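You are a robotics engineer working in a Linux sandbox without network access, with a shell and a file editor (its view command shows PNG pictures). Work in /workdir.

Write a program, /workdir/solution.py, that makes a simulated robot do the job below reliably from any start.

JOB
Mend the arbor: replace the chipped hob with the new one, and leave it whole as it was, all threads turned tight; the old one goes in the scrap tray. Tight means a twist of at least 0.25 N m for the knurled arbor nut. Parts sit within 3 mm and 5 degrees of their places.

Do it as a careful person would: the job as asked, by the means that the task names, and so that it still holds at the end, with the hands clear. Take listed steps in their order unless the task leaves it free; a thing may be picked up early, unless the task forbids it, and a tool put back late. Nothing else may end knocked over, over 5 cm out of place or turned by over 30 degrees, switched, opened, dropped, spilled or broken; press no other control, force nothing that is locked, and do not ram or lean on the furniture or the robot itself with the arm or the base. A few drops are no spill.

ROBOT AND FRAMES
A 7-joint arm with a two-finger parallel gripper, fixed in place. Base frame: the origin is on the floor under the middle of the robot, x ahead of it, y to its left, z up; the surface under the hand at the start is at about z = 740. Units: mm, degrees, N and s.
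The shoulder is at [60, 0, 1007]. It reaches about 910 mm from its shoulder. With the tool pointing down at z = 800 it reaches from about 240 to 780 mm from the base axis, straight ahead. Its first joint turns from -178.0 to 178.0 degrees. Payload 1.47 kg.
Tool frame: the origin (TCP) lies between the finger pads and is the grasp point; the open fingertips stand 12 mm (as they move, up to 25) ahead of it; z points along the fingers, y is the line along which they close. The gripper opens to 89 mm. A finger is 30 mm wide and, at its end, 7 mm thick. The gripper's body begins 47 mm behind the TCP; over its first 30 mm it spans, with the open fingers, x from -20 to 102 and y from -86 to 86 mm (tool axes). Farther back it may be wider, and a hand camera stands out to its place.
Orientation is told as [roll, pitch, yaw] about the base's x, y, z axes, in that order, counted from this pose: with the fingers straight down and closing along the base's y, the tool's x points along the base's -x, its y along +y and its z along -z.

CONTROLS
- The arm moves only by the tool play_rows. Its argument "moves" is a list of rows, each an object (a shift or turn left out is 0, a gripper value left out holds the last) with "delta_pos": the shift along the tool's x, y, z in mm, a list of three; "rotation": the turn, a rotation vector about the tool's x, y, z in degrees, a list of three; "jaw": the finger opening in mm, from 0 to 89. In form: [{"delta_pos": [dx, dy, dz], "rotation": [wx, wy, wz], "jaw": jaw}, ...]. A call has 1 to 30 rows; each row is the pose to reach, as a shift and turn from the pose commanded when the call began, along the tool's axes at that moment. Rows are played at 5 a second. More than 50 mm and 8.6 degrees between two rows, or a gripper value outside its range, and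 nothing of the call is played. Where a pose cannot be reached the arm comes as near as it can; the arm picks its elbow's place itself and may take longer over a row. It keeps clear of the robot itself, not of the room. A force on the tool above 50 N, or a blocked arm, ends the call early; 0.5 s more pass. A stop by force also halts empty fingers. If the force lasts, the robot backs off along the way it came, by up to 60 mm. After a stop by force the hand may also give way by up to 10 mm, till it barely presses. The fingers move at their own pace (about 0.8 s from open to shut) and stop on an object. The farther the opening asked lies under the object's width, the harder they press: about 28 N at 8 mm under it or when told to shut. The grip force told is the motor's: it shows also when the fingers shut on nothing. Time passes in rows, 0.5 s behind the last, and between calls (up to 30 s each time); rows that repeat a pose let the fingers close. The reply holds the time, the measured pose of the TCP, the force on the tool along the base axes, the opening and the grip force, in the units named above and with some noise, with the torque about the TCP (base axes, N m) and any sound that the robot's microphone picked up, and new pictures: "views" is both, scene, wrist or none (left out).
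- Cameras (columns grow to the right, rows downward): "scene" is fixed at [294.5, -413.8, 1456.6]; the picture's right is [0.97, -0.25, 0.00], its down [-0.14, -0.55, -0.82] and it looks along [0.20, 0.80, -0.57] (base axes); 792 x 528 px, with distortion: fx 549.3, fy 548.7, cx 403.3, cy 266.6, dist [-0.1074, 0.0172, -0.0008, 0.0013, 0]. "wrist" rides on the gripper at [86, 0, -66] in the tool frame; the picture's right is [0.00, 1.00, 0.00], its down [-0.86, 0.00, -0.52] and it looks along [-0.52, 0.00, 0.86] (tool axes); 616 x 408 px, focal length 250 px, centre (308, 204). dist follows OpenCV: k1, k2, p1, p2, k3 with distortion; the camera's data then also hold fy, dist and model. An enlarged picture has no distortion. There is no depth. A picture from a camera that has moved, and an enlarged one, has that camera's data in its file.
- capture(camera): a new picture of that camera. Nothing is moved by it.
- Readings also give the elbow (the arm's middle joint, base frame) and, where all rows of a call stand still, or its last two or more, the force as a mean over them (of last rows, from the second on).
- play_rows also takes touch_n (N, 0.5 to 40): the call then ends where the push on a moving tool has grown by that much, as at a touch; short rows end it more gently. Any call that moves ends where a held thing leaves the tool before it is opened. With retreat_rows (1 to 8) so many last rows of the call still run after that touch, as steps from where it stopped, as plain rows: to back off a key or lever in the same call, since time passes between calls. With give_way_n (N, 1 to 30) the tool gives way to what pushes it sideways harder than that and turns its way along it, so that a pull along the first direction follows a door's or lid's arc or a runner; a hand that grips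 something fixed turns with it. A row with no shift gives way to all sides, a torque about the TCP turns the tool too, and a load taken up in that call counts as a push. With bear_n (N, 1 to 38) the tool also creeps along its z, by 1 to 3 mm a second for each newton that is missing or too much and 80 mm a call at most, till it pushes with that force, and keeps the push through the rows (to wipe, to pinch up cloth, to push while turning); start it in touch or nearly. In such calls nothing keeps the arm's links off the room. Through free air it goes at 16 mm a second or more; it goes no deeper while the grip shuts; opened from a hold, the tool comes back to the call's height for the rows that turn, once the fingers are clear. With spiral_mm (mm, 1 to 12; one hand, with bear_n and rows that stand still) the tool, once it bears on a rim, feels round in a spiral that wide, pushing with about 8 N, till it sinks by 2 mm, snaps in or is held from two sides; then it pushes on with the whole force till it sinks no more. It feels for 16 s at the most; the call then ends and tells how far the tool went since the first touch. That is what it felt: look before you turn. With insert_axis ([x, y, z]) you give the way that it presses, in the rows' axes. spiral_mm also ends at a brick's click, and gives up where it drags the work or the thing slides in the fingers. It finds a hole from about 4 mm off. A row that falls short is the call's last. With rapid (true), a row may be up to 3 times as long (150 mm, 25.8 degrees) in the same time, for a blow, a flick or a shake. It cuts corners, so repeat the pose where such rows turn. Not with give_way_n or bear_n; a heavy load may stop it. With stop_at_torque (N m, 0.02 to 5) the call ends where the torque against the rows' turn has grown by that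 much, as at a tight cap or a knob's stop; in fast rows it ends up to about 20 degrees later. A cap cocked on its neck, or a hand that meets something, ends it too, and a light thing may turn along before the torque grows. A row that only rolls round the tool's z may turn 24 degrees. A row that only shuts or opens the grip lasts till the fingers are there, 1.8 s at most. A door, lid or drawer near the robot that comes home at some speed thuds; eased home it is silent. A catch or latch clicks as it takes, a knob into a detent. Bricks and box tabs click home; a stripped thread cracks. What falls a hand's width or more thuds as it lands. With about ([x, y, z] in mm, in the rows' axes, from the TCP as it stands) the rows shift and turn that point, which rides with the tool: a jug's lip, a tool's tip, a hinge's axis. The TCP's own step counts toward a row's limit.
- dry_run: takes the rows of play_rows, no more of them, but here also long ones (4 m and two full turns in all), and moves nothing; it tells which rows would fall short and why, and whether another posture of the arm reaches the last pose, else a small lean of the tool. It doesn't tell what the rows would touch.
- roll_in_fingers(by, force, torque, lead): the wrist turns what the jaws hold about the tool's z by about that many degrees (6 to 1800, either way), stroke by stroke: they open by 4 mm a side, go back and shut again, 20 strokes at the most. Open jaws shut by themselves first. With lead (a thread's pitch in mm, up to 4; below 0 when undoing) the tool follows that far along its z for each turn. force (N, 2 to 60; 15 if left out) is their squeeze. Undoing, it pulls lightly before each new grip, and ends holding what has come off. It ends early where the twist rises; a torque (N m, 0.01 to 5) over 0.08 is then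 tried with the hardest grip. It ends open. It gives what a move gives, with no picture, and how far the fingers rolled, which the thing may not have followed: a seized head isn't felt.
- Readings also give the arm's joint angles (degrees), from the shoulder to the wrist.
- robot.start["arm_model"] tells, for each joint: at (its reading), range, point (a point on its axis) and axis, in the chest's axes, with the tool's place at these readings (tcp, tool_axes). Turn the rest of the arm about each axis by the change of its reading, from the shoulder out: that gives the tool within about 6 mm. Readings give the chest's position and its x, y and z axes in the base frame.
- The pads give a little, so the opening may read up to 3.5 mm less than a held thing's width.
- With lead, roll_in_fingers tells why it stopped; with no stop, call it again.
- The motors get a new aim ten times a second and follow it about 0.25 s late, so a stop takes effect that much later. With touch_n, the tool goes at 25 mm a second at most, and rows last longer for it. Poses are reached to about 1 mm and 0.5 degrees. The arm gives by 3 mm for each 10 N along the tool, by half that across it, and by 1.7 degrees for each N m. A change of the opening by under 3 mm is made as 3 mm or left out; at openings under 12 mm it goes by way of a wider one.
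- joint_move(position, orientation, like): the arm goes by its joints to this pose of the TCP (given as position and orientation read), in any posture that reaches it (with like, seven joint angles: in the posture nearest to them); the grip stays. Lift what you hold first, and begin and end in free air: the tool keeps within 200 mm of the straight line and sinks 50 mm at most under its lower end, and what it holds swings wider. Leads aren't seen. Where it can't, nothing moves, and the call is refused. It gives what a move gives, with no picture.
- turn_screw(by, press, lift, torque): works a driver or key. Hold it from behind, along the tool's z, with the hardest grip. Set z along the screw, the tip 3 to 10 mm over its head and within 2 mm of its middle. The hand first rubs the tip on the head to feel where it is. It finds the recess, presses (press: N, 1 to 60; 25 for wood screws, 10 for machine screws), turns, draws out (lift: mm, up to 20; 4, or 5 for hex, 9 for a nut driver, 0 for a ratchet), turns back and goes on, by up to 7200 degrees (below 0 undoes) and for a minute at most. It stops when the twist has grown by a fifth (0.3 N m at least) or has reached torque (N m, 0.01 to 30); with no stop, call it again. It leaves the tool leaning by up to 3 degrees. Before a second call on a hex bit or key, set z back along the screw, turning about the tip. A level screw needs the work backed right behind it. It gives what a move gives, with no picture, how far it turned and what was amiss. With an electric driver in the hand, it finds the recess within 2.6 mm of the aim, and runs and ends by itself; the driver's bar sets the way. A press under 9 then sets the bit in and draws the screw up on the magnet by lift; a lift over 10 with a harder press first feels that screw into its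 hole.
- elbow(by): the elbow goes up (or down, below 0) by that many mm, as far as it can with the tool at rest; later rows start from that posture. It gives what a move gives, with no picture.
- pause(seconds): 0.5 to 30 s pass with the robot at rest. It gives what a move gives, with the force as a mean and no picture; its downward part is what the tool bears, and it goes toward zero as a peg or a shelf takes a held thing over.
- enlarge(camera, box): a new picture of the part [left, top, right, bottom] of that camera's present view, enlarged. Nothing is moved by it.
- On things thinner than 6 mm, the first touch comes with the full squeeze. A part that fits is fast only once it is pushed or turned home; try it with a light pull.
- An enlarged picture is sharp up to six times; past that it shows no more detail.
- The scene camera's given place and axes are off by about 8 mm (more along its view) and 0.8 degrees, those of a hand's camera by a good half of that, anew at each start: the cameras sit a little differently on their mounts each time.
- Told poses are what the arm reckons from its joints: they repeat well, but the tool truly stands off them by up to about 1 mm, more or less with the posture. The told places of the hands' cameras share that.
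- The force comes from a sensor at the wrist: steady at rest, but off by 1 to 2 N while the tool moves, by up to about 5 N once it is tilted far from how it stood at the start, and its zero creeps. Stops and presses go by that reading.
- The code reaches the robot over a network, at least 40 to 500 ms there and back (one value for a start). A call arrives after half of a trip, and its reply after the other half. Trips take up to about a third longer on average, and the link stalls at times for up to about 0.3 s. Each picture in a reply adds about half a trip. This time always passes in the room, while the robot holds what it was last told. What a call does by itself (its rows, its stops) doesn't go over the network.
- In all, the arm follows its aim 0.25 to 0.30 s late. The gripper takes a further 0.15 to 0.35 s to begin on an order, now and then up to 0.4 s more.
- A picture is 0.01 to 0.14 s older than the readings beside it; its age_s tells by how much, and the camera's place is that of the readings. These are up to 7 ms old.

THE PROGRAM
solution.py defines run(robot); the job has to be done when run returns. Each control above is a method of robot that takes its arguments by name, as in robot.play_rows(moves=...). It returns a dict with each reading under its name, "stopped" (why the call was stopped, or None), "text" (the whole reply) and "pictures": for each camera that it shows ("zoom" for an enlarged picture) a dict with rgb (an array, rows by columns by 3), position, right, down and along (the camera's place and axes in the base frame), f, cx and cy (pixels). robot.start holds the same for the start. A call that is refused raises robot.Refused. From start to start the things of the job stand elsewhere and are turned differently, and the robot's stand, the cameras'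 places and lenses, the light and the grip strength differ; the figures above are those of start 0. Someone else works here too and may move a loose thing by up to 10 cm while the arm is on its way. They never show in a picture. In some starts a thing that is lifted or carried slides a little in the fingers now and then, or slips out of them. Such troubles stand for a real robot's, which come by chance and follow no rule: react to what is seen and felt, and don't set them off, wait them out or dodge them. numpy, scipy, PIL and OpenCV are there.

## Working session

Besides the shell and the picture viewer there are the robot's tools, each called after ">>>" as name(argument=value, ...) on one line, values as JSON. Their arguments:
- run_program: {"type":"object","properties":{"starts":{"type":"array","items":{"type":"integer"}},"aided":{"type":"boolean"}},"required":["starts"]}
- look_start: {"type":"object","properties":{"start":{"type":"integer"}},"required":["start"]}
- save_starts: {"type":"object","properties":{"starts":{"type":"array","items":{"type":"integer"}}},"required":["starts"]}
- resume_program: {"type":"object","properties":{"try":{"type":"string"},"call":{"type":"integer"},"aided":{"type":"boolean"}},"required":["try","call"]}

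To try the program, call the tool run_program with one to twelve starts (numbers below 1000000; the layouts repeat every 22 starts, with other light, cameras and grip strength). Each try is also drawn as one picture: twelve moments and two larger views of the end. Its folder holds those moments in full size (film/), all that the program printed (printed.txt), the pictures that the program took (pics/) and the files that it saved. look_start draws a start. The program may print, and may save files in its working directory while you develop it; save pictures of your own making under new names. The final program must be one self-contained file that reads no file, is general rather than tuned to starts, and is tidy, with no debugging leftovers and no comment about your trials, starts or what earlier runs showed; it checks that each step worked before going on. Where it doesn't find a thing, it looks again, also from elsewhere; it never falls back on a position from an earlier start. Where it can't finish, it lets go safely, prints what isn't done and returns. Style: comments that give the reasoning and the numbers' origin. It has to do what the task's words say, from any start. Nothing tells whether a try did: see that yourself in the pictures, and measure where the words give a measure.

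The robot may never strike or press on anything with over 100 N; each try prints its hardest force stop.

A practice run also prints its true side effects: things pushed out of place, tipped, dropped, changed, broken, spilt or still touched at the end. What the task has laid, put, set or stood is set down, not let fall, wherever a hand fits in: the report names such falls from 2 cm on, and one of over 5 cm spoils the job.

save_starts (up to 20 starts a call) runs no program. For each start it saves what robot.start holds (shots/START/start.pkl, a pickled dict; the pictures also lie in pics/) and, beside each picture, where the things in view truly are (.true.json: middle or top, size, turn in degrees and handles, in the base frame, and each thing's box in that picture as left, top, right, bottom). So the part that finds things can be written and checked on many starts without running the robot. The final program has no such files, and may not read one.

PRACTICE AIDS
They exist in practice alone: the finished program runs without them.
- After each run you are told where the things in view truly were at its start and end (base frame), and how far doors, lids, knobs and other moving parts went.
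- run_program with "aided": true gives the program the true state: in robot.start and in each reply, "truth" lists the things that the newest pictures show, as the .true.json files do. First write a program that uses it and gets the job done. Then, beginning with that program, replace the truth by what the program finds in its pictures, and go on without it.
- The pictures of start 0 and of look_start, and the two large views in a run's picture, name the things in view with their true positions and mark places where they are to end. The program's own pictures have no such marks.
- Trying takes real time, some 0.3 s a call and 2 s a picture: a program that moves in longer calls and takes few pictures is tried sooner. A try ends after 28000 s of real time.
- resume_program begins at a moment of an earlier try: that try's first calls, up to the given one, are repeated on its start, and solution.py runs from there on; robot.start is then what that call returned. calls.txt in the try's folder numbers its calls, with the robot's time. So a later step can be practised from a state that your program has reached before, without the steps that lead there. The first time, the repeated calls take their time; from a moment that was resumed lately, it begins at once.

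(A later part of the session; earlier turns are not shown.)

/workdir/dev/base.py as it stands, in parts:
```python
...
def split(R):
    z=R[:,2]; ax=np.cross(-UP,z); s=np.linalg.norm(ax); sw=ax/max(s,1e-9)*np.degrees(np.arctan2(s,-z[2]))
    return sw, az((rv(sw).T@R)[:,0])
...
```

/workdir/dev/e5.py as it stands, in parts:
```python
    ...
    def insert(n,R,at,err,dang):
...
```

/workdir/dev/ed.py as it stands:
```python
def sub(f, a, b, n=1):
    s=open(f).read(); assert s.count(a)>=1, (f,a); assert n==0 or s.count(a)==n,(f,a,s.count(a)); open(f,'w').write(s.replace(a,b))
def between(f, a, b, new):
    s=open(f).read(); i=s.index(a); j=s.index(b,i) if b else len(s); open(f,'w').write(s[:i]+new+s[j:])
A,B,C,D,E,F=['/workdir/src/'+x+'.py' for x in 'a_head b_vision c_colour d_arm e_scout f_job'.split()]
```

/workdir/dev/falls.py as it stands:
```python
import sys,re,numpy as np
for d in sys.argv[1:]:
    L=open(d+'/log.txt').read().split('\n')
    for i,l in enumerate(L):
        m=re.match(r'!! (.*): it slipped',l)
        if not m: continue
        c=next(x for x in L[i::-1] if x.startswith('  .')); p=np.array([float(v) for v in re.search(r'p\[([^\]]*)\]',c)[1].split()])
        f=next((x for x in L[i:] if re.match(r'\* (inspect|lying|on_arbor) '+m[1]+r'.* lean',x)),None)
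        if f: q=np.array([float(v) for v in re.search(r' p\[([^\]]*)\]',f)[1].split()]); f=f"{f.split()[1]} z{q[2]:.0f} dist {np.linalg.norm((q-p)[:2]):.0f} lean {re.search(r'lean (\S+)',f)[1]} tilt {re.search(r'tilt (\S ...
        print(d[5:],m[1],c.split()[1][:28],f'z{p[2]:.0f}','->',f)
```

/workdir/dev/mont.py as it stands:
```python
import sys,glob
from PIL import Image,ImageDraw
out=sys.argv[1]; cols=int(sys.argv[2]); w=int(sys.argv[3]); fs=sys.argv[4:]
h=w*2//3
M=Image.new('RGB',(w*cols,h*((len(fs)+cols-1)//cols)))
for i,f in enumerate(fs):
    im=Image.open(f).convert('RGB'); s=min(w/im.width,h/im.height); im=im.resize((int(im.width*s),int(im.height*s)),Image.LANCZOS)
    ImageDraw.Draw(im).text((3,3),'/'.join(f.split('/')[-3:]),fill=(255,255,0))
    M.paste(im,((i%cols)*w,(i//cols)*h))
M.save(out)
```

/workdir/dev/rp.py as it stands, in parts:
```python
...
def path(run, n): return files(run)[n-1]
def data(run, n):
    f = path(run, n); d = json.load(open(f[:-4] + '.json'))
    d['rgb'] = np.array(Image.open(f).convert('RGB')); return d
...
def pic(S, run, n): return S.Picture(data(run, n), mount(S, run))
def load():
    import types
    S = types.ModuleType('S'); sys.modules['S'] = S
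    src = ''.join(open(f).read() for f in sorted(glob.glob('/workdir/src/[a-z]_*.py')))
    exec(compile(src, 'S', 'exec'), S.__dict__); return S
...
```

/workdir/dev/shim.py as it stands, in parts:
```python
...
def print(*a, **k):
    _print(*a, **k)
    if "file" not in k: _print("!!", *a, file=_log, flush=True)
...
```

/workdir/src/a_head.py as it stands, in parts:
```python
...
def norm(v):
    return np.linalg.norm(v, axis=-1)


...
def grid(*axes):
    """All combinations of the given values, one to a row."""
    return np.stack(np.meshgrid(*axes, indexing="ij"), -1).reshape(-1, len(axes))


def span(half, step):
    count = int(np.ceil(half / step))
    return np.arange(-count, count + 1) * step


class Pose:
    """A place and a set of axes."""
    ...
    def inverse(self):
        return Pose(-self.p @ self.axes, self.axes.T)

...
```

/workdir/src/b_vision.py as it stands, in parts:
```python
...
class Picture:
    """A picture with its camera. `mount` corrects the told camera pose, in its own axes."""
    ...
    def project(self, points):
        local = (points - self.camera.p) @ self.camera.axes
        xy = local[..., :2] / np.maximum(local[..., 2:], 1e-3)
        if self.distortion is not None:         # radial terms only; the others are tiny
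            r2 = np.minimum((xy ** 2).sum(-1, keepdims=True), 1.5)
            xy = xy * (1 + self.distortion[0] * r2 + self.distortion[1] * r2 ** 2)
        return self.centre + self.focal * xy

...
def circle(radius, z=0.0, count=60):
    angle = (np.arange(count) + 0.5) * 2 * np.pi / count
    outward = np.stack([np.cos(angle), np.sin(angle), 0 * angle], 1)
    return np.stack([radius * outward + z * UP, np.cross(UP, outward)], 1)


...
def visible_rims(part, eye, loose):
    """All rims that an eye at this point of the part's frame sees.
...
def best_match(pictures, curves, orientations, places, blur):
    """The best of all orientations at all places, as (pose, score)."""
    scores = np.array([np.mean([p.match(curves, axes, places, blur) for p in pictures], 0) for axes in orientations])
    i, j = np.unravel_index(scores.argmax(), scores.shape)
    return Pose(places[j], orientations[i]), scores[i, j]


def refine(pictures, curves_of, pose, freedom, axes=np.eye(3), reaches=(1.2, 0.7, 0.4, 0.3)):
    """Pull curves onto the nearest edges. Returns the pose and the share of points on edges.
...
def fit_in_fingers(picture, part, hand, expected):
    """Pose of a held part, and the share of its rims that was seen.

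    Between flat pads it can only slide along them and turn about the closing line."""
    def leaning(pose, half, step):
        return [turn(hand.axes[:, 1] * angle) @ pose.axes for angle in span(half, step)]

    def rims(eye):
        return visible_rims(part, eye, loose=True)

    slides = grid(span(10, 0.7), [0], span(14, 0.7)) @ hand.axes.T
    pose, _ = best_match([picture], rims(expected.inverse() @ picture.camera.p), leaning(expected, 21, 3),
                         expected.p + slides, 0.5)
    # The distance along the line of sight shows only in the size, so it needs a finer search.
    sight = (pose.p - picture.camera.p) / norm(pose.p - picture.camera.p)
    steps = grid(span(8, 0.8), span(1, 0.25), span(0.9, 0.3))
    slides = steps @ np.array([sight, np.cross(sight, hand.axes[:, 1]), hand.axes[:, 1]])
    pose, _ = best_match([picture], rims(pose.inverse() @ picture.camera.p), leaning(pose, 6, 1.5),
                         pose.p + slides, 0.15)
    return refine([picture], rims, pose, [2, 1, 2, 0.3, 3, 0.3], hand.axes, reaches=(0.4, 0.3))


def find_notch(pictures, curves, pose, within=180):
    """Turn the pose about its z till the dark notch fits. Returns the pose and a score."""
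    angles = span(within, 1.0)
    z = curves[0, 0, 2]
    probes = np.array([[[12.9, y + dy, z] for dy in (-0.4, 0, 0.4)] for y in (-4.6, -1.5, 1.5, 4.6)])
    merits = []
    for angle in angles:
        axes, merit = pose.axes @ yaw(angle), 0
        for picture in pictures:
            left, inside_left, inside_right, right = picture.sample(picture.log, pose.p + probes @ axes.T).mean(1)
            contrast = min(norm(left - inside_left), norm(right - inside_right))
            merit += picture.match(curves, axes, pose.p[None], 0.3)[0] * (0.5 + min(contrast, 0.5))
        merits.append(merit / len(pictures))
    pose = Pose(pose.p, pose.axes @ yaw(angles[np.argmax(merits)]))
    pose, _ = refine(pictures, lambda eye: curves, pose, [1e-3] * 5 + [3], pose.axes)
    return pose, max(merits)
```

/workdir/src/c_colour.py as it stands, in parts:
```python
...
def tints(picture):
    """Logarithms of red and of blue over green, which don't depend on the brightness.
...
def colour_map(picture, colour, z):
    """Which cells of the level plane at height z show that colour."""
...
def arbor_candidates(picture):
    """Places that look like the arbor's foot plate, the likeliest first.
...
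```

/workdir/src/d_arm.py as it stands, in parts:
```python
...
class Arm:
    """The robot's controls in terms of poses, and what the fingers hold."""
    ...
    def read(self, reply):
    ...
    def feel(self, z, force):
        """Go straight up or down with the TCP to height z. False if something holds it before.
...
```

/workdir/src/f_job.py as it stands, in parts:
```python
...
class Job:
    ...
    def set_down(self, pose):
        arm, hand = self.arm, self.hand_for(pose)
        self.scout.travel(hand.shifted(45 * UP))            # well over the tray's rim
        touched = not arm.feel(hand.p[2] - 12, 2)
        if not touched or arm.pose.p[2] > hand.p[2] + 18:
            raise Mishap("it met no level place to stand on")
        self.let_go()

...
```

>>> save_starts(starts=[2080,2081,2082,2083,2084,2085,2086,2087,2088,2089,2090,2091,2092,2093,2094,2095,2096,2097,2098,2099])

```text
shots/2080: start.pkl, pics/000_scene.true.json, pics/000_wrist.true.json
shots/2081: start.pkl, pics/000_scene.true.json, pics/000_wrist.true.json
shots/2082: start.pkl, pics/000_scene.true.json, pics/000_wrist.true.json
shots/2083: start.pkl, pics/000_scene.true.json, pics/000_wrist.true.json
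shots/2084: start.pkl, pics/000_scene.true.json, pics/000_wrist.true.json
shots/2085: start.pkl, pics/000_scene.true.json, pics/000_wrist.true.json
shots/2086: start.pkl, pics/000_scene.true.json, pics/000_wrist.true.json
shots/2087: start.pkl, pics/000_scene.true.json, pics/000_wrist.true.json
shots/2088: start.pkl, pics/000_scene.true.json, pics/000_wrist.true.json
shots/2089: start.pkl, pics/000_scene.true.json, pics/000_wrist.true.json
shots/2090: start.pkl, pics/000_scene.true.json, pics/000_wrist.true.json
shots/2091: start.pkl, pics/000_scene.true.json, pics/000_wrist.true.json
shots/2092: start.pkl, pics/000_scene.true.json, pics/000_wrist.true.json
shots/2093: start.pkl, pics/000_scene.true.json, pics/000_wrist.true.json
shots/2094: start.pkl, pics/000_scene.true.json, pics/000_wrist.true.json
shots/2095: start.pkl, pics/000_scene.true.json, pics/000_wrist.true.json
shots/2096: start.pkl, pics/000_scene.true.json, pics/000_wrist.true.json
shots/2097: start.pkl, pics/000_scene.true.json, pics/000_wrist.true.json
shots/2098: start.pkl, pics/000_scene.true.json, pics/000_wrist.true.json
shots/2099: start.pkl, pics/000_scene.true.json, pics/000_wrist.true.json
```

>>> save_starts(starts=[2100,2101,2102,2103,2104,2105,2106,2107,2108,2109,2110,2111,2112,2113,2114,2115,2116,2117,2118,105])

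```text
shots/2100: start.pkl, pics/000_scene.true.json, pics/000_wrist.true.json
shots/2101: start.pkl, pics/000_scene.true.json, pics/000_wrist.true.json
shots/2102: start.pkl, pics/000_scene.true.json, pics/000_wrist.true.json
shots/2103: start.pkl, pics/000_scene.true.json, pics/000_wrist.true.json
shots/2104: start.pkl, pics/000_scene.true.json, pics/000_wrist.true.json
shots/2105: start.pkl, pics/000_scene.true.json, pics/000_wrist.true.json
shots/2106: start.pkl, pics/000_scene.true.json, pics/000_wrist.true.json
shots/2107: start.pkl, pics/000_scene.true.json, pics/000_wrist.true.json
shots/2108: start.pkl, pics/000_scene.true.json, pics/000_wrist.true.json
shots/2109: start.pkl, pics/000_scene.true.json, pics/000_wrist.true.json
shots/2110: start.pkl, pics/000_scene.true.json, pics/000_wrist.true.json
shots/2111: start.pkl, pics/000_scene.true.json, pics/000_wrist.true.json
shots/2112: start.pkl, pics/000_scene.true.json, pics/000_wrist.true.json
shots/2113: start.pkl, pics/000_scene.true.json, pics/000_wrist.true.json
shots/2114: start.pkl, pics/000_scene.true.json, pics/000_wrist.true.json
shots/2115: start.pkl, pics/000_scene.true.json, pics/000_wrist.true.json
shots/2116: start.pkl, pics/000_scene.true.json, pics/000_wrist.true.json
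shots/2117: start.pkl, pics/000_scene.true.json, pics/000_wrist.true.json
shots/2118: start.pkl, pics/000_scene.true.json, pics/000_wrist.true.json
shots/105: start.pkl, pics/000_scene.true.json, pics/000_wrist.true.json
```

```bash
cd /workdir/dev; python3 - <<'EOF'
from ed import *
between(C,'def tints(picture):','def colour_map(','''def tints(picture):
    """Logarithms of red and of blue over green, which don't depend on the brightness.

    They are counted from those of the green bench top, to cancel the light's cast. Warmer
    or colder light trades red for blue but leaves the bench's sum of the two near -0.3;
    wood, wall and gold can have such a sum as well, but are always redder."""
    smooth = cv2.GaussianBlur(picture.log, (0, 0), 0.8)
    tint = smooth[..., [0, 2]] - smooth[..., [1]]
    greenish = tint[(tint.sum(2) < -0.12) & (tint[..., 1] < 0.05) & (smooth.mean(2) > 3.5)]
    if len(greenish) < 100:
        return np.ascontiguousarray(tint + 0.15)
    bench = np.median(greenish[np.argsort(greenish[:, 0])[:8000]], 0)
    for _ in range(3):                   # from the bench's least red pixels on to its usual ones
        away = norm(greenish - bench)
        bench = np.median(greenish[away < away.min() + 0.08], 0)
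    return np.ascontiguousarray(tint - bench)


''')
EOF
sed -n 1,30p ../src/c_colour.py
cat > g3.py <<'EOF'
import sys,glob,json,pickle; sys.path.insert(0,'/workdir/dev')
import rp, numpy as np, cv2
S=rp.load()
np.set_printoptions(precision=2,suppress=True,linewidth=200)
rows=[]
for d in sorted(glob.glob('/workdir/shots/*'),key=lambda d:int(d.split('/')[-1])):
    n=int(d.split('/')[-1]); st=pickle.load(open(d+'/start.pkl','rb')); r=[n]
    tr=[t for c in ('scene','wrist') for t in json.load(open(f'{d}/pics/000_{c}.true.json')) if isinstance(t,dict) and t.get('name')=='milling arbor']
    for cam in ('wrist','scene'):
        p=S.Picture(st['pictures'][cam]); t=S.tints(p)
        sm=cv2.GaussianBlur(p.log,(0,0),.8); off=(sm[...,[0,2]]-sm[...,[1]]-t)[0,0]
        g=(np.abs(t[...,0])<.14)&(np.abs(t[...,1])<.15)&(p.log.mean(2)>3.2); g=cv2.erode(g.astype(np.uint8),np.ones((7,7)))>0
        rgb=st['pictures'][cam]['rgb'].astype(np.float32); gray=rgb.mean(2)
        noise=np.std((gray-cv2.GaussianBlur(gray,(0,0),1))[g]) if g.any() else 0
        g1=np.hypot(cv2.Sobel(gray,-1,1,0),cv2.Sobel(gray,-1,0,1)); b=cv2.GaussianBlur(gray,(0,0),1.5); g2=np.hypot(cv2.Sobel(b,-1,1,0),cv2.Sobel(b,-1,0,1))
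        m=g2>np.percentile(g2,99.3); sharp=np.median(cv2.dilate(g1,np.ones((3,3)))[m]/cv2.dilate(g2,np.ones((3,3)))[m])
        c=S.arbor_candidates(p)
        err=S.norm(c[0][:2]-np.array(tr[0]['centre'][:2])) if c and tr else -1
        r+=[*off,g.mean(),np.median(gray[g]) if g.any() else 0,noise,sharp,err]
    rows.append(r)
R=np.array(rows); np.save('/tmp/R.npy',R)
names='red blue share bright noise sharp err'.split()
for k,cam in enumerate(('wrist','scene')):
    for j,nm in enumerate(names):
        v=R[:,1+7*k+j]; o=np.argsort(v)
        print(cam,nm,np.percentile(v,[0,5,50,95,100]),'low',R[o[:6],0].astype(int),'high',R[o[::-1][:6],0].astype(int))
    v=R[:,1+7*k]+R[:,2+7*k]; o=np.argsort(v); print(cam,'sum',np.percentile(v,[0,5,50,95,100]),R[o[:4],0],R[o[-4:],0])
    print('not found',(R[:,7+7*k]<0).sum(),len(R))
print('neither',R[(R[:,7]<0)&(R[:,14]<0),0])
EOF
python3 g3.py
```

```text
# ---------------------------------------------------------------- maps of the bench

FINGERTIP_ROW = 232          # from this row down, the hand camera's picture shows the fingers
CELL = 4.0
CELLS = np.stack(np.meshgrid(np.arange(-300, 1100, CELL), np.arange(-1000, 1000, CELL), [0.0], indexing="ij"), -1)[:, :, 0]


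def tints(picture):
    """Logarithms of red and of blue over green, which don't depend on the brightness.

    They are counted from those of the green bench top, to cancel the light's cast. Warmer
    or colder light trades red for blue but leaves the bench's sum of the two near -0.3;
    wood, wall and gold can have such a sum as well, but are always redder."""
    smooth = cv2.GaussianBlur(picture.log, (0, 0), 0.8)
    tint = smooth[..., [0, 2]] - smooth[..., [1]]
    greenish = tint[(tint.sum(2) < -0.12) & (tint[..., 1] < 0.05) & (smooth.mean(2) > 3.5)]
    if len(greenish) < 100:
        return np.ascontiguousarray(tint + 0.15)
    bench = np.median(greenish[np.argsort(greenish[:, 0])[:8000]], 0)
    for _ in range(3):                   # from the bench's least red pixels on to its usual ones
        away = norm(greenish - bench)
        bench = np.median(greenish[away < away.min() + 0.08], 0)
    return np.ascontiguousarray(tint - bench)


def colour_map(picture, colour, z):
    """Which cells of the level plane at height z show that colour."""
    red, blue = np.moveaxis(tints(picture), 2, 0)
    brightness = picture.log.mean(2)
    mask = {"green": (np.abs(red) < 0.14) & (np.abs(blue) < 0.15),
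wrist red [-0.21 -0.18 -0.13 -0.09 -0.04] low [2101 2115   31 2086 2094 2090] high [ 105 2047 2074   21 2015 2052]
wrist blue [-0.26 -0.25 -0.19 -0.13 -0.08] low [  11 2054 2095   32   21 2050] high [2086 2081 2094   31 2077 2093]
wrist share [0.22 0.26 0.37 0.52 0.56] low [2039 2070 2114 2016    7   14] high [2042   13 2112 2024   22 2047]
wrist bright [ 67.33  78.    98.83 121.37 138.  ] low [  22 2068 2026 2002 2029 2005] high [2102   32 2016 2012 2010 2086]
wrist noise [0.61 0.75 1.2  1.86 2.18] low [2071    0   30   27 2029   24] high [  21   29 2074   15   34 2039]
wrist sharp [1.61 1.7  2.19 2.62 2.67] low [2043 2005 2018   31 2046 2061] high [2081 2023 2045   38 2050 2116]
wrist err [-1. -1. -1. -1. -1.] low [0 1 2 3 4 5] high [2118 2117 2116 2115 2114 2113]
wrist sum [-0.39 -0.36 -0.32 -0.27 -0.23] [2100. 2095.    7.   32.] [2081. 2047. 2096. 2091.]
not found 160 160
scene red [-0.23 -0.19 -0.13 -0.07  0.02] low [  25 2096 2001 2069 2064 2086] high [2066   10 2052 2033 2097 2041]
scene blue [-0.3  -0.25 -0.19 -0.12 -0.09] low [2066 2033   32 2117 2052   10] high [2096 2086 2091 2087 2093    1]
scene share [0.15 0.16 0.22 0.27 0.32] low [2021 2084 2019   20 2080 2039] high [2007 2068 2054 2033 2005 2040]
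scene bright [ 56.67  74.33  88.33 107.4  124.67] low [2005 2045   20   16 2064 2021] high [2001   36 2063   14   26   29]
scene noise [0.67 0.74 1.11 1.77 1.84] low [   1 2002 2052 2109 2101 2062] high [2047   22 2104 2003 2100   20]
scene sharp [1.9  1.95 2.17 2.33 2.38] low [2055 2101 2062 2087 2051 2092] high [  10 2111 2107 2009 2060 2015]
scene err [-1. -1. -1. -1. -1.] low [0 1 2 3 4 5] high [2118 2117 2116 2115 2114 2113]
scene sum [-0.38 -0.37 -0.32 -0.28 -0.25] [  32. 2100. 2057.   37.] [2077. 2013. 2003. 2044.]
not found 160 160
neither [   0.    1.    2.    3.    4.    5.    6.    7.    8.    9.   10.   11.   12.   13.   14.   15.   16.   17.   18.   19.   20.   21.   22.   23.   24.   25.   26.   27.   28.   29.   30.   31.   32.
   33.   34.   35.   36.   37.   38.   39.  105. 2000. 2001. 2002. 2003. 2004. 2005. 2006. 2007. 2008. 2009. 2010. 2011. 2012. 2013. 2014. 2015. 2016. 2017. 2018. 2019. 2020. 2021. 2022. 2023. 2024.
 2025. 2026. 2027. 2028. 2029. 2030. 2031. 2032. 2033. 2034. 2035. 2036. 2037. 2038. 2039. 2040. 2041. 2042. 2043. 2044. 2045. 2046. 2047. 2048. 2049. 2050. 2051. 2052. 2053. 2054. 2055. 2056. 2057.
 2058. 2059. 2060. 2061. 2062. 2063. 2064. 2065. 2066. 2067. 2068. 2069. 2070. 2071. 2072. 2073. 2074. 2075. 2076. 2077. 2078. 2079. 2080. 2081. 2082. 2083. 2084. 2085. 2086. 2087. 2088. 2089. 2090.
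 2091. 2092. 2093. 2094. 2095. 2096. 2097. 2098. 2099. 2100. 2101. 2102. 2103. 2104. 2105. 2106. 2107. 2108. 2109. 2110. 2111. 2112. 2113. 2114. 2115. 2116. 2117. 2118.]
```

```bash
cd /workdir/dev; head -c 400 ../shots/0/pics/000_scene.true.json; echo; python3 - <<'EOF'
import json
j=json.load(open('/workdir/shots/0/pics/000_scene.true.json')); print(type(j), list(j)[:5] if isinstance(j,dict) else '')
EOF
```

```text
{"time_s": 0.0, "things": [{"name": "milling arbor", "centre": [616.0, 318.0, 838.0], "size": [170.0, 130.0, 196.0], "yaw": -99.0, "tilt": 0, "foot_top_z": [740.0, 936.0], "box": [428, 252, 513, 375]}, {"name": "short spacing ring", "centre": [616.0, 318.0, 812.0], "size": [36.0, 36.0, 12.0], "yaw": 171.0, "tilt": 0, "foot_top_z": [806.0, 818.0], "box": [460, 311, 480, 321]}, {"name": "hob", "cent
<class 'dict'> ['time_s', 'things']
```

```bash
cd /workdir/dev; sed -i "s/true.json')) if isinstance/true.json'))['things'] if isinstance/" g3.py; python3 g3.py | grep 'err\|not found\|neither'; cd ..; awk '/== remove medium ring/{f=1} f' runs/020_start100/log.txt | grep -h '^!!\|^== \|^\* ' | cut -c1-170 | head -40
```

```text
wrist err [ 0.82  2.    6.59 17.41 27.95] low [  35    6 2092 2016 2008 2100] high [2066   20 2035 2030 2090 2003]
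not found 0 160
scene err [ 1.36  4.51 15.97 44.61 92.44] low [2026 2104 2040 2094 2008 2049] high [2048 2105 2021 2112    6 2079]
not found 0 160
neither []
== remove medium ring call 63
* spot medium ring [448.  20. 740.]
* arbor [541.1 238.3 936. ] 165.3 []
* on_arbor medium ring truth None
* grip medium ring [array([ 26.4, 536.9, 970.5,   0. ,  -0. ,   2.9])] 0.0
* slid medium ring 941.0 944.5
* load medium ring shift [-0.  -0.2  0.1] turn [-0.   0.   0.3] truth None
!! heard thud
!! medium ring: it slipped out of the fingers; looking again
== free_hand medium ring call 90
== remove medium ring call 93
* spot medium ring [448.  20. 740.]
* inspect medium ring [501.8 105.  756. ] truth None
* inspect medium ring [395.3 156.  762. ] truth None
* grip medium ring [array([ 25.1, 369.4, 765.9,   0. ,   0. , -29.5])] 0.3
* load medium ring shift [-0.1 -0.1  0. ] turn [ 0.   0.  -0.4] truth None
== remove bush call 126
* spot bush [340. 448. 740.]
* arbor [541.  238.1 936. ] 166.4 []
* on_arbor bush truth None
* grip bush [array([ 26.3, 536.7, 973. ,   0. ,  -0. ,  -4. ])] 0.0
* slid bush 941.0 944.1
* load bush shift [ 0.  -0.3  0.2] turn [-0.   0.   1.6] truth None
== remove long ring call 159
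* spot long ring [364. 192. 740.]
* arbor [541.1 238.4 936. ] 165.5 []
* on_arbor long ring truth None
* grip long ring [array([ 26.4, 536.9, 979.5,   0. ,  -0. ,   3.2])] 0.0
* slid long ring 941.0 944.2
* load long ring shift [ 0.   0.  -0.4] turn [ 0.  -0.  -0.3] truth None
== remove chipped hob call 193
* tray [571.8   4.6 770. ] [156.7 133.5] None
* arbor [541.  238.2 936. ] 165.5 []
* on_arbor chipped hob truth None
* grip chipped hob [array([ 26.4, 533.1, 977.3,  -4.1, -47.8,  -4.9])] 10.2
* slid chipped hob 941.0 943.9
* load chipped hob shift [ 0.1 -0.2 -0. ] turn [-0.3  0.   0.3] truth None
* tray [572.7  -3.4 770. ] [155.8 130.4] None
== refit new hob call 235
* inspect new hob [562.  485.7 786. ] truth None
```

View /workdir/runs/020_start100/film.png

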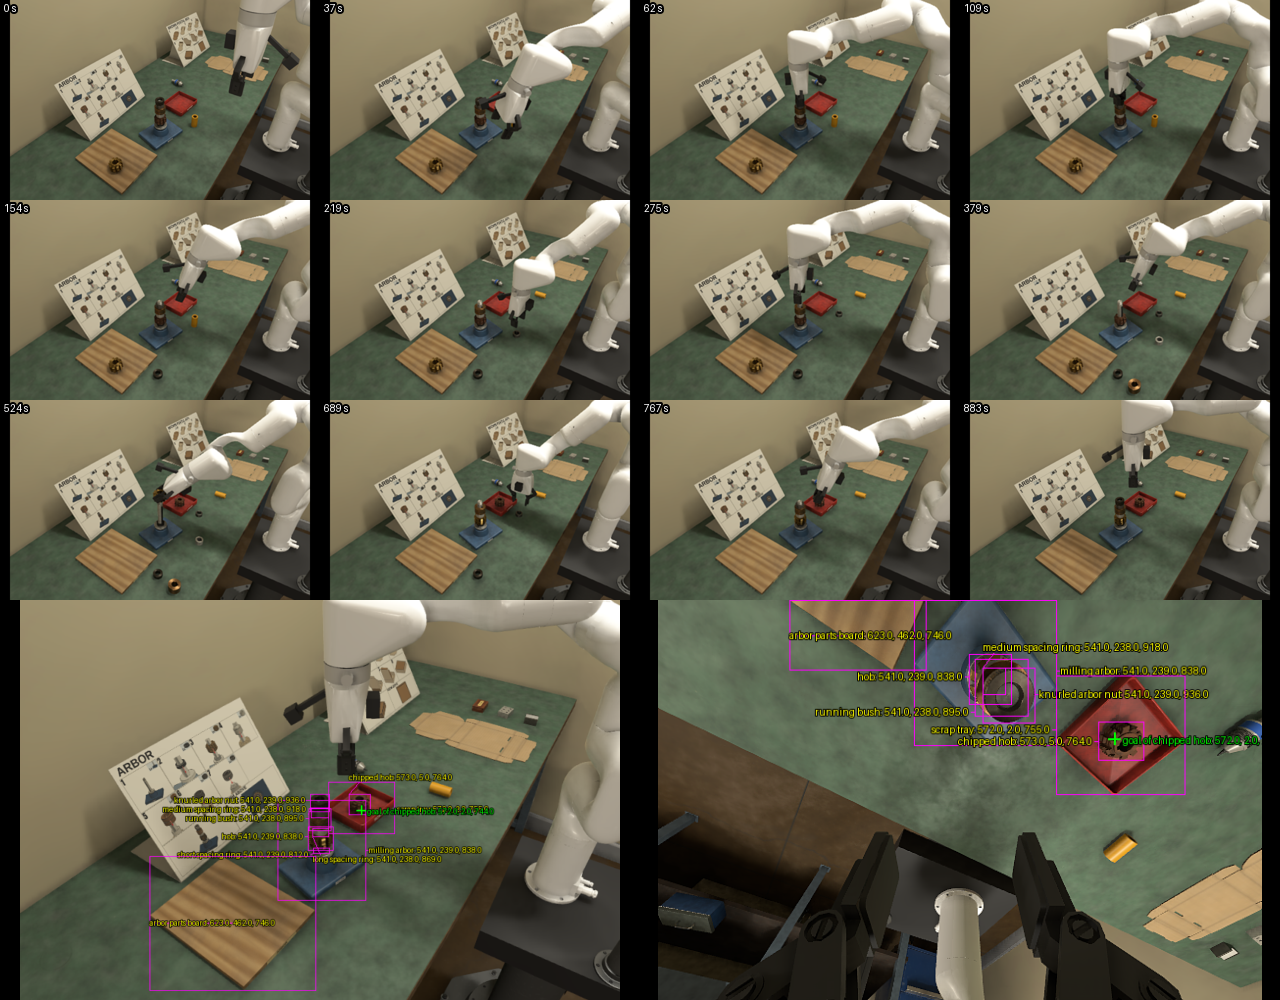

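```bash
cd /workdir; python3 dev/falls.py runs/01[1-8]* 2>&1 | cut -c1-150 | tail -40
```

```text
Traceback (most recent call last):
  File "/workdir/dev/falls.py", line 3, in <module>
    L=open(d+'/log.txt').read().split('\n')
      ~~~~^^^^^^^^^^^^^^
FileNotFoundError: [Errno 2] No such file or directory: 'runs/011_start15/log.txt'
```

```bash
cd /workdir; awk '/slid chipped hob/{f=1} f' runs/020_start107/log.txt | grep -v '^    ' | cut -c1-150 | sed 's/ j\[[^]]*\]//' | head -48; echo; grep -B12 -A3 'fingers missed' runs/020_start109/log.txt | grep -v '^    '| cut -c1-150| sed 's/ j\[[^]]*\]//'; grep 'inspect bush\|find_notch' runs/020_start109/log.txt | grep -B1 'inspect bush'
```

```text
* slid chipped hob 941.0 944.3
  .184 enlarge pic36
* load chipped hob shift [-8.7 -0.1 11.4] turn [-0.  -2.7 -0. ] truth None
  .185 fly<travel<set_down  p[666.8 123.  991.7] F[ 0.6  1.6 -2.7] T[-0.16, 0.2, -0.16] 53.1 t299 
  .186 fly<travel<set_down  p[ 639.8 -103.3  991.8] F[ 0.3  1.4 -3.6] T[-0.11, 0.1, -0.15] 53.1 t301 
  .187 fly<travel<set_down  p[ 640.4 -103.   836.3] F[ 0.4  1.3 -3.4] T[-0.11, 0.1, -0.17] 53.1 t303 
  .188 feel<set_down<remove touch=2 p[ 640.6 -103.   779.8] F[ 0.8  1.5 -3.2] T[-0.12, 0.16, -0.2] 53.1 t306 
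!! chipped hob: it met no level place to stand on; looking again
== free_hand chipped hob call 188
  .189 elbowfly<travel<look_from  p[ 640.9 -102.6  779.3] F[ 0.4  1.3 -3. ] T[-0.09, 0.15, -0.15] 53.1 t308 
  .190 fly<travel<look_from  p[ 640.6 -103.2  992.2] F[ 0.7  1.1 -3.3] T[-0.09, 0.14, -0.16] 53.1 t310 
  .191 fly<travel<look_from  p[409.9 139.6 992.8] F[ 0.4  0.7 -2.9] T[-0.1, 0.08, -0.03] 53.1 t313 
  .192 elbowfly<travel<look_from  p[410.4 140.  991.8] F[ 0.5  0.7 -3.1] T[-0.11, 0.1, -0.03] 53.1 t315 
  .193 fly<travel<look_from  p[410.3 138.8 868.9] F[ 0.6  0.4 -2.9] T[-0.07, 0.12, -0.01] 53.1 t316 
  .194 capture pic37
* spot new hob [492. 172. 740.]
  .195 elbowfly<travel<set_down  p[410.4 138.9 869.1] F[ 0.4  0.5 -2.8] T[-0.08, 0.11, -0.01] 53.1 t318 
  .196 fly<travel<set_down  p[486.7 169.6 845.1] F[ 0.5  1.3 -2.3] T[-0.2, 0.23, -0.12] 53.1 t320 
  .197 fly<travel<set_down  p[485.9 169.7 831.7] F[ 1.   1.4 -2.3] T[-0.2, 0.28, -0.11] 53.1 t321 
  .198 feel<set_down<park touch=2 p[486.4 169.6 775.3] F[ 0.6  1.4 -2.2] T[-0.2, 0.24, -0.12] 53.1 t324 
!! chipped hob: it met no level place to stand on; looking again
== free_hand chipped hob call 198
  .199 elbowfly<travel<look_from  p[486.2 169.5 775.4] F[ 0.5  1.4 -2.4] T[-0.18, 0.22, -0.12] 53.1 t325 
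  .200 fly<travel<look_from  p[485.4 169.  844.7] F[ 0.9  1.4 -2.4] T[-0.19, 0.26, -0.11] 53.1 t326 
  .201 fly<travel<look_from  p[410.  139.5 869.6] F[ 0.5  0.6 -3.1] T[-0.08, 0.1, -0.02] 53.1 t328 
  .202 capture pic38
* spot new hob [492. 172. 740.]
  .203 elbowfly<travel<set_down  p[410.1 139.8 869.1] F[ 0.1  0.6 -3.1] T[-0.08, 0.04, -0.02] 53.1 t330 
  .204 fly<travel<set_down  p[486.6 169.4 845. ] F[ 0.8  1.6 -2. ] T[-0.23, 0.29, -0.13] 53.1 t332 
  .205 fly<travel<set_down  p[486.1 168.8 832.4] F[ 0.8  1.6 -2.2] T[-0.22, 0.27, -0.13] 53.1 t333 
  .206 feel<set_down<park touch=2 p[486.1 169.3 776.1] F[ 0.8  1.4 -2. ] T[-0.2, 0.29, -0.11] 53.1 t336 
!! chipped hob: it met no level place to stand on; looking again
== free_hand chipped hob call 206
  .207 fly<travel<look_from  p[485.7 169.  845.6] F[ 0.6  1.3 -2.2] T[-0.19, 0.26, -0.11] 53.1 t337 
  .208 fly<travel<look_from  p[410.3 139.  869.2] F[ 0.5  0.9 -2.7] T[-0.13, 0.12, -0.03] 53.1 t339 
  .209 capture pic39
* spot new hob [492. 172. 740.]
  .210 fly<travel<set_down  p[486.3 169.5 845.1] F[0.7 1.1 1.6] T[-0.17, 0.27, -0.09] 42.8 t341 @ 6: the held thing left
!! heard thud
!! chipped hob: it slipped out of the fingers; looking again
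== free_hand chipped hob call 210
  .211 set_jaws<free_hand<mend  p[486.7 169.5 844.9] F[0.9 1.3 1.5] T[-0.18, 0.25, -0.1] 72.9 t342 
  .212 straighten<free_hand<mend  p[ 485.3  169.5 1080.2] F[1.1 1.5 1.9] T[-0.22, 0.33, -0.11] 72.9 t345 
  .213 joint_movestraighten<free_hand<mend  p[ 506.   177.9 1080.2] F[ 0.3  0.  -0.1] T[0.01, 0.05, 0.0] 72.9 t347 
== remove chipped hob call 213
  .214 fly<travel<look_from  p[ 529.6  -84.  1099. ] F[0.3 1.1 0.6] T[-0.15, 0.08, -0.06] 72.9 t349 
  .215 capture pic40
  .216 fly<travel<look_from  p[ 668.4 -107.8 1098. ] F[0.5 0.5 0.3] T[-0.06, 0.1, -0.02] 72.9 t351 

* inspect bush [528.6 295.8 769.7] truth None
* grip bush [array([ 32.2, 554.4, 768.6,  -0. ,   0. ,   3.5]), array([ 57.8, 533.4, 973. ,   0. ,  -0. ,  -0.4])] 0.0
  .322 set_jaws<reach<pick  p[460.5 295.2 843.6] F[-0.3 -0.3 -0. ] T[0.07, -0.04, 0.0] 70.0 t456 
  .323 fly<travel<reach  p[528.9 295.8 844.1] F[-0.1 -0.3  0.1] T[0.05, -0.04, 0.0] 70.0 t457 
  .324 fly<travel<reach  p[528.6 295.7 829.6] F[-0.3  0.  -0.5] T[0.02, -0.05, -0.01] 70.0 t458 
  .325 move<settle<reach  p[528.9 295.4 830. ] F[-0.3 -0.3  0.1] T[0.05, -0.05, -0.01] 70.0 t459 
  .326 feel<reach<pick touch=3 p[529.3 295.8 768.3] F[-0.4 -0.6  0.1] T[0.09, -0.06, 0.0] 70.0 t462 
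  .327 move<settle<reach  p[529.3 295.8 768.6] F[-0.3 -0.4  0. ] T[0.07, -0.04, 0.0] 70.0 t464 
  .328 set_jaws<close_on<grasp  p[529.3 295.8 768.6] F[-0.3 -0.4  0. ] T[0.04, -0.06, 0.0] 37.9 t465 
!! bush: the fingers missed it; looking again
== free_hand bush call 328
  .329 set_jaws<free_hand<mend  p[529.2 295.8 768.6] F[-0.3 -0.4  0. ] T[0.04, -0.06, 0.0] 68.0 t466 
  .330 straighten<free_hand<mend  p[ 528.7  296.1 1079.3] F[ 0.  -0.2 -0.8] T[0.03, -0.01, -0.01] 68.0 t469 
    find_notch [528.9 295.8 769.6] lean0.0 yaw-172.2 0.72
* inspect bush [528.6 295.8 769.7] truth None
* inspect bush [529.3 295.8 770. ] truth None
    find_notch [480.2 381.1 770. ] lean0.0 yaw-172.3 0.70
* inspect bush [479.8 379.8 776. ] truth None
```

```bash
cd /workdir; grep -A6 '\.184 enlarge' runs/020_start107/log.txt | cut -c1-140; grep '  \.183 ' runs/020_start107/log.txt; python3 dev/falls.py runs/01[2-8]* 2>&1 | cut -c1-150 | tail -40; python3 dev/mont.py /tmp/m.png 2 616 $(python3 dev/rp.py 020_start107:36) $(python3 dev/rp.py 020_start106:$(grep -A1 'slid chipped hob' runs/020_start106/log.txt | grep -o 'pic[0-9]*' | cut -c4-)); grep -h '^\* load' runs/0[12][0789]*/log.txt | cut -c1-90 | awk -F'[][]' '{split($2,a," "); if (a[1]^2+a[3]^2>9) print}'
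```

```text
  .184 enlarge pic36
    refine [673.2 123.9 970.2] lean2.7 yaw152.8 0.45
    refine [673.2 123.9 970.2] lean2.7 yaw161.6 0.72
    find_notch [673.2 123.9 970.2] lean2.7 yaw161.6 0.27
* load chipped hob shift [-8.7 -0.1 11.4] turn [-0.  -2.7 -0. ] truth None
  .185 fly<travel<set_down  p[666.8 123.  991.7] F[ 0.6  1.6 -2.7] T[-0.16, 0.2, -0.16] 53.1 j[16, 7, -8, 127, -24, -2, 25] t299 
  .186 fly<travel<set_down  p[ 639.8 -103.3  991.8] F[ 0.3  1.4 -3.6] T[-0.11, 0.1, -0.15] 53.1 j[23, 4, -39, 133, -34, -9, 33] t301 
  .183 feel<slide<take_off touch=8 p[666.9 122.8 977.9] F[ 0.9  1.9 -2.5] T[-0.2, 0.25, -0.19] 53.1 j[20, 9, -13, 127, -27, -5, 28] t297 
013_start15 bush fly<travel<set_down z845 -> None
014_start1 long ring fly<pick<fetch z850 -> None
014_start10 long ring fly<travel<look_from z983 -> on_arbor z937 dist 0 lean 0.0 tilt 4
014_start12 bush fly<travel<set_down z845 -> inspect z769 dist 33 lean 0.0 tilt 180
014_start15 medium ring fly<pick<fetch z850 -> inspect z756 dist 42 lean 0.0 tilt 0
017_start1 medium ring fly<travel<set_down z844 -> lying z759 dist 43 lean 90.0 tilt 90
017_start1 medium ring fly<pick<tip z850 -> inspect z756 dist 50 lean 0.0 tilt 0
017_start12 nut fly<travel<look_from z992 -> inspect z740 dist 123 lean 180.0 tilt 180
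017_start12 bush fly<travel<set_down z845 -> inspect z770 dist 7 lean 0.0 tilt 0
017_start18 new hob fly<pick<fetch z850 -> None
017_start25 medium ring fly<travel<set_down z862 -> inspect z756 dist 62 lean 0.0 tilt 180
017_start25 medium ring fly<travel<set_down z878 -> inspect z756 dist 33 lean 0.0 tilt 180
017_start25 new hob fly<pick<fetch z850 -> inspect z780 dist 13 lean 0.0 tilt 0
017_start26 long ring fly<pick<fetch z850 -> inspect z763 dist 12 lean 0.0 tilt 0
018_start18 bush feel<slide<take_off z968 -> on_arbor z910 dist 0 lean 0.0 tilt 0
018_start28 medium ring fly<travel<set_down z844 -> inspect z756 dist 18 lean 0.0 tilt 0
018_start29 nut fly<travel<look_from z995 -> inspect z760 dist 350 lean 0.0 tilt 0
018_start29 bush fly<pick<fetch z850 -> inspect z770 dist 8 lean 0.0 tilt 0
018_start32 nut fly<travel<look_from z996 -> lying z760 dist 265 lean 90.9 tilt 90
018_start35 long ring feel<slide<take_off z922 -> on_arbor z880 dist 0 lean 0.0 tilt 0
* load new hob shift [-2.9  0.7  1.4] turn [-0.   0.  -0.1] p[628.  -50.1 853.6] lean 0.0 
* load new hob shift [-0.8  0.6  5.7] turn [ 0. -0. -0.] p[621.7 394.5 849. ] lean 0.1 err
* load bush shift [-1.3 -0.5  2.9] turn [0.2 3.4 4.1] p[533.  404.8 983.4] lean 3.6 err[-0
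* load new hob shift [0.9 0.3 3.5] turn [-0.1  0.  -0.4] p[380.3 643.9 851.6] lean 0.0 err
* load nut shift [ 2.8 -0.  -1.2] turn [-0. -0.  0.] p[461.7 449.6 976.4] lean 0.2 err[-0.
* load nut shift [ 0.1 -0.2  3.4] turn [-0. -0. -0.] truth None
* load chipped hob shift [-8.7 -0.1 11.4] turn [-0.  -2.7 -0. ] truth None
```

View /tmp/m.png

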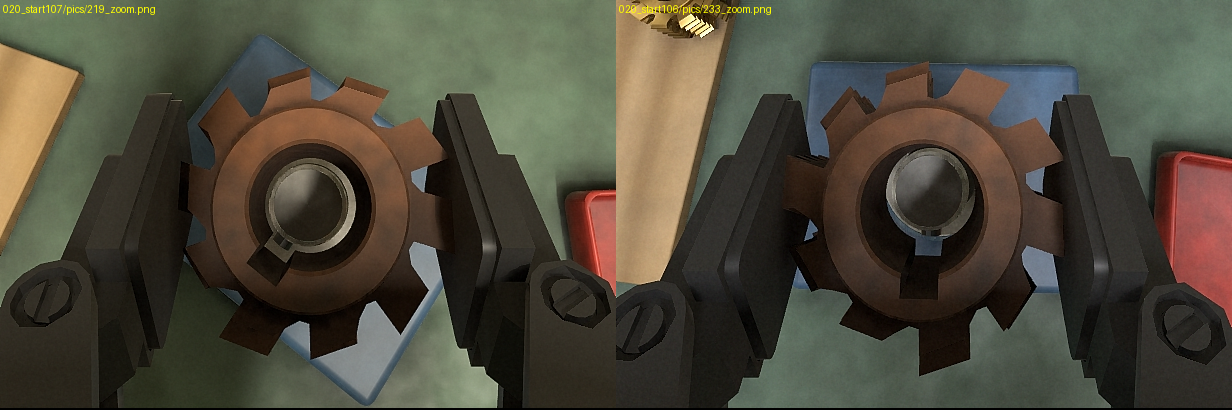

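```bash
cd /workdir; python3 - <<'EOF'
import glob,re,collections,numpy as np
D=collections.defaultdict(list)
for f in sorted(glob.glob('runs/0[12][0789]*/log.txt')):
    if f[5:8]<'017': continue
    L=open(f).read().split('\n')
    for i,l in enumerate(L):
        if l.startswith('* load'):
            j=i-1
            while L[j].startswith('    '): j-=1
            D[l[7:l.index(' shift')]].append((float(L[j+1].split()[-1]),f[5:-8],L[j].split()[-1]))
for k,v in D.items():
    v.sort(); print(k,len(v),np.percentile([x[0] for x in v],[5,50,95]),v[:5])
EOF
cd dev; python3 - <<'EOF'
from ed import *
between(B,'''    slides = grid(span(10, 0.7), [0], span(14, 0.7)) @ hand.axes.T''','def find_notch(','''    def finely(pose):
        """The distance along the line of sight shows only in the size, so it needs fine steps."""
        sight = (pose.p - picture.camera.p) / norm(pose.p - picture.camera.p)
        steps = grid(span(8, 0.8), span(1, 0.25), span(0.9, 0.3))
        places = pose.p + steps @ np.array([sight, np.cross(sight, hand.axes[:, 1]), hand.axes[:, 1]])
        pose, _ = best_match([picture], rims(pose.inverse() @ picture.camera.p), leaning(pose, 6, 1.5), places, 0.15)
        return refine([picture], rims, pose, [2, 1, 2, 0.3, 3, 0.3], hand.axes, reaches=(0.4, 0.3))

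    slides = grid(span(10, 0.7), [0], span(14, 0.7)) @ hand.axes.T
    slid, _ = best_match([picture], rims(expected.inverse() @ picture.camera.p), leaning(expected, 21, 3),
                         expected.p + slides, 0.5)
    # The shaft's end, seen through the bore, can mislead the coarse search.
    return max(finely(expected), finely(slid), key=lambda fit: fit[1])


''')
sub(F,'''        touched = not arm.feel(hand.p[2] - 12, 2)
''','''        touched = not arm.feel(hand.p[2] - 30, 2)
''')
EOF
```

```text
nut 94 [0.75  0.855 0.9  ] [(0.73, '018_start31', 'pic13'), (0.74, '019_start44', 'pic14'), (0.75, '017_start25', 'pic137'), (0.75, '017_start27', 'pic13'), (0.75, '017_start27', 'pic93')]
medium ring 96 [0.71 0.84 0.9 ] [(0.48, '017_start25', 'pic128'), (0.61, '017_start27', 'pic84'), (0.69, '017_start27', 'pic18'), (0.7, '020_start101', 'pic19'), (0.71, '017_start25', 'pic18')]
bush 89 [0.744 0.86  0.94 ] [(0.7, '017_start25', 'pic109'), (0.73, '017_start18', 'pic23'), (0.73, '017_start27', 'pic75'), (0.74, '017_start25', 'pic119'), (0.74, '019_start40', 'pic38')]
long ring 87 [0.663 0.82  0.9  ] [(0.62, '017_start27', 'pic66'), (0.63, '017_start27', 'pic28'), (0.64, '020_start104', 'pic29'), (0.65, '017_start25', 'pic56'), (0.66, '017_start25', 'pic100')]
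chipped hob 42 [0.7505 0.845  0.93  ] [(0.45, '020_start107', 'pic36'), (0.72, '017_start25', 'pic61'), (0.75, '017_start18', 'pic33'), (0.76, '018_start18', 'pic36'), (0.77, '020_start101', 'pic34')]
new hob 85 [0.744 0.9   0.95 ] [(0.31, '018_start37', 'pic51'), (0.35, '018_start35', 'pic47'), (0.59, '020_start101', 'pic44'), (0.61, '017_start1', 'pic122'), (0.74, '018_start31', 'pic53')]
```

```bash
cd /workdir/dev; cat > g4.py <<'EOF'
import sys; sys.path.insert(0,'/workdir/dev')
import rp, numpy as np, cv2, pickle
from scipy.spatial.transform import Rotation
S=rp.load(); np.set_printoptions(precision=1,suppress=True)
st=pickle.load(open('/workdir/shots/0/start.pkl','rb'))
class Rb: start=st
lens=S.Arm(Rb).lens
ims=[]
for run,K in (('020_start107',36),('018_start37',51),('018_start35',47),('020_start101',44)):
    p=rp.pic(S,run,K); hand=p.told@lens.inverse()
    part=S.NEW_HOB
    exp=S.Pose(hand@S.PADS+(part.height-part.hold)*S.UP)
    pose,share=S.fit_in_fingers(p,part,hand,exp)
    print(run,180-hand.lean,pose.p-exp.p,pose.lean,share)
    rgb=rp.data(run,K)['rgb'].copy()
    for x,y in p.project(pose@S.visible_rims(part,pose.inverse()@p.camera.p,True)[:,0]): cv2.circle(rgb,(int(x),int(y)),1,(0,255,255),-1)
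    ims.append(cv2.resize(rgb,(616,408)))
cv2.imwrite('/tmp/g1.png',np.vstack([np.hstack(ims[:2]),np.hstack(ims[2:])])[...,::-1])
EOF
python3 g4.py; grep -A4 'pic51$' ../runs/018_start37/log.txt | cut -c1-200; grep -A4 'pic47$' ../runs/018_start35/log.txt | cut -c1-200
```

```text
020_start107 48.105707563601186 [ 0.7 -0.2  0.5] 0.1292332587479348 0.9233333333333333
018_start37 25.13218552592903 [  6.5   0.1 -14. ] 10.774381290063904 0.4166666666666667
018_start35 31.879993663574794 [ 2.2 13.3 -2.2] 5.99890268866531 0.38271604938271603
020_start101 15.948337366062276 [-0.8 -0.4  0.3] 0.2857250606741314 0.6896551724137931
  .251 enlarge pic51
    refine [ 521.5 -196.4  846.6] lean44.1 yaw35.5 0.31
* load new hob shift [0. 0. 0.] turn [0. 0. 0.] p[ 516.5 -213.1  853.1] lean 31.3 err[-0.2 -0.5 -0. ] yaw0.3 tilt 31
  .252 fly<travel<look_from  p[ 517.8 -216.7  992.3] F[ 0.2 -0.7 -4. ] T[0.09, 0.03, 0.02] 53.2 j[-57, -10, 29, 131, 19, 34, 55] t381 
  .253 elbowfly<travel<look_from  p[ 517.9 -216.7  992.1] F[ 0.3 -0.6 -4. ] T[0.08, 0.04, 0.02] 53.2 j[-57, -10, 29, 131, 19, 34, 55] t382 
  .238 enlarge pic47
    refine [483.3 218.9 852.9] lean6.0 yaw76.3 0.35
* load new hob shift [0. 0. 0.] turn [0. 0. 0.] p[480.9 205.7 855.6] lean 0.0 err[-0.1 -0.3 -0.4] yaw0.3 tilt 0
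  .239 fly<travel<look_from  p[481.3 202.  992. ] F[ 0.1  0.  -3.6] T[-0.02, 0.02, 0.01] 53.2 j[19, -11, -3, 132, 36, 48, 97] t354 
  .240 fly<travel<look_from  p[ 391.2 -184.8  996.6] F[ 0.5 -0.1 -3.8] T[0.03, 0.09, -0.02] 53.2 j[-1, -37, -25, 148, -22, 48, 17] t358 
```

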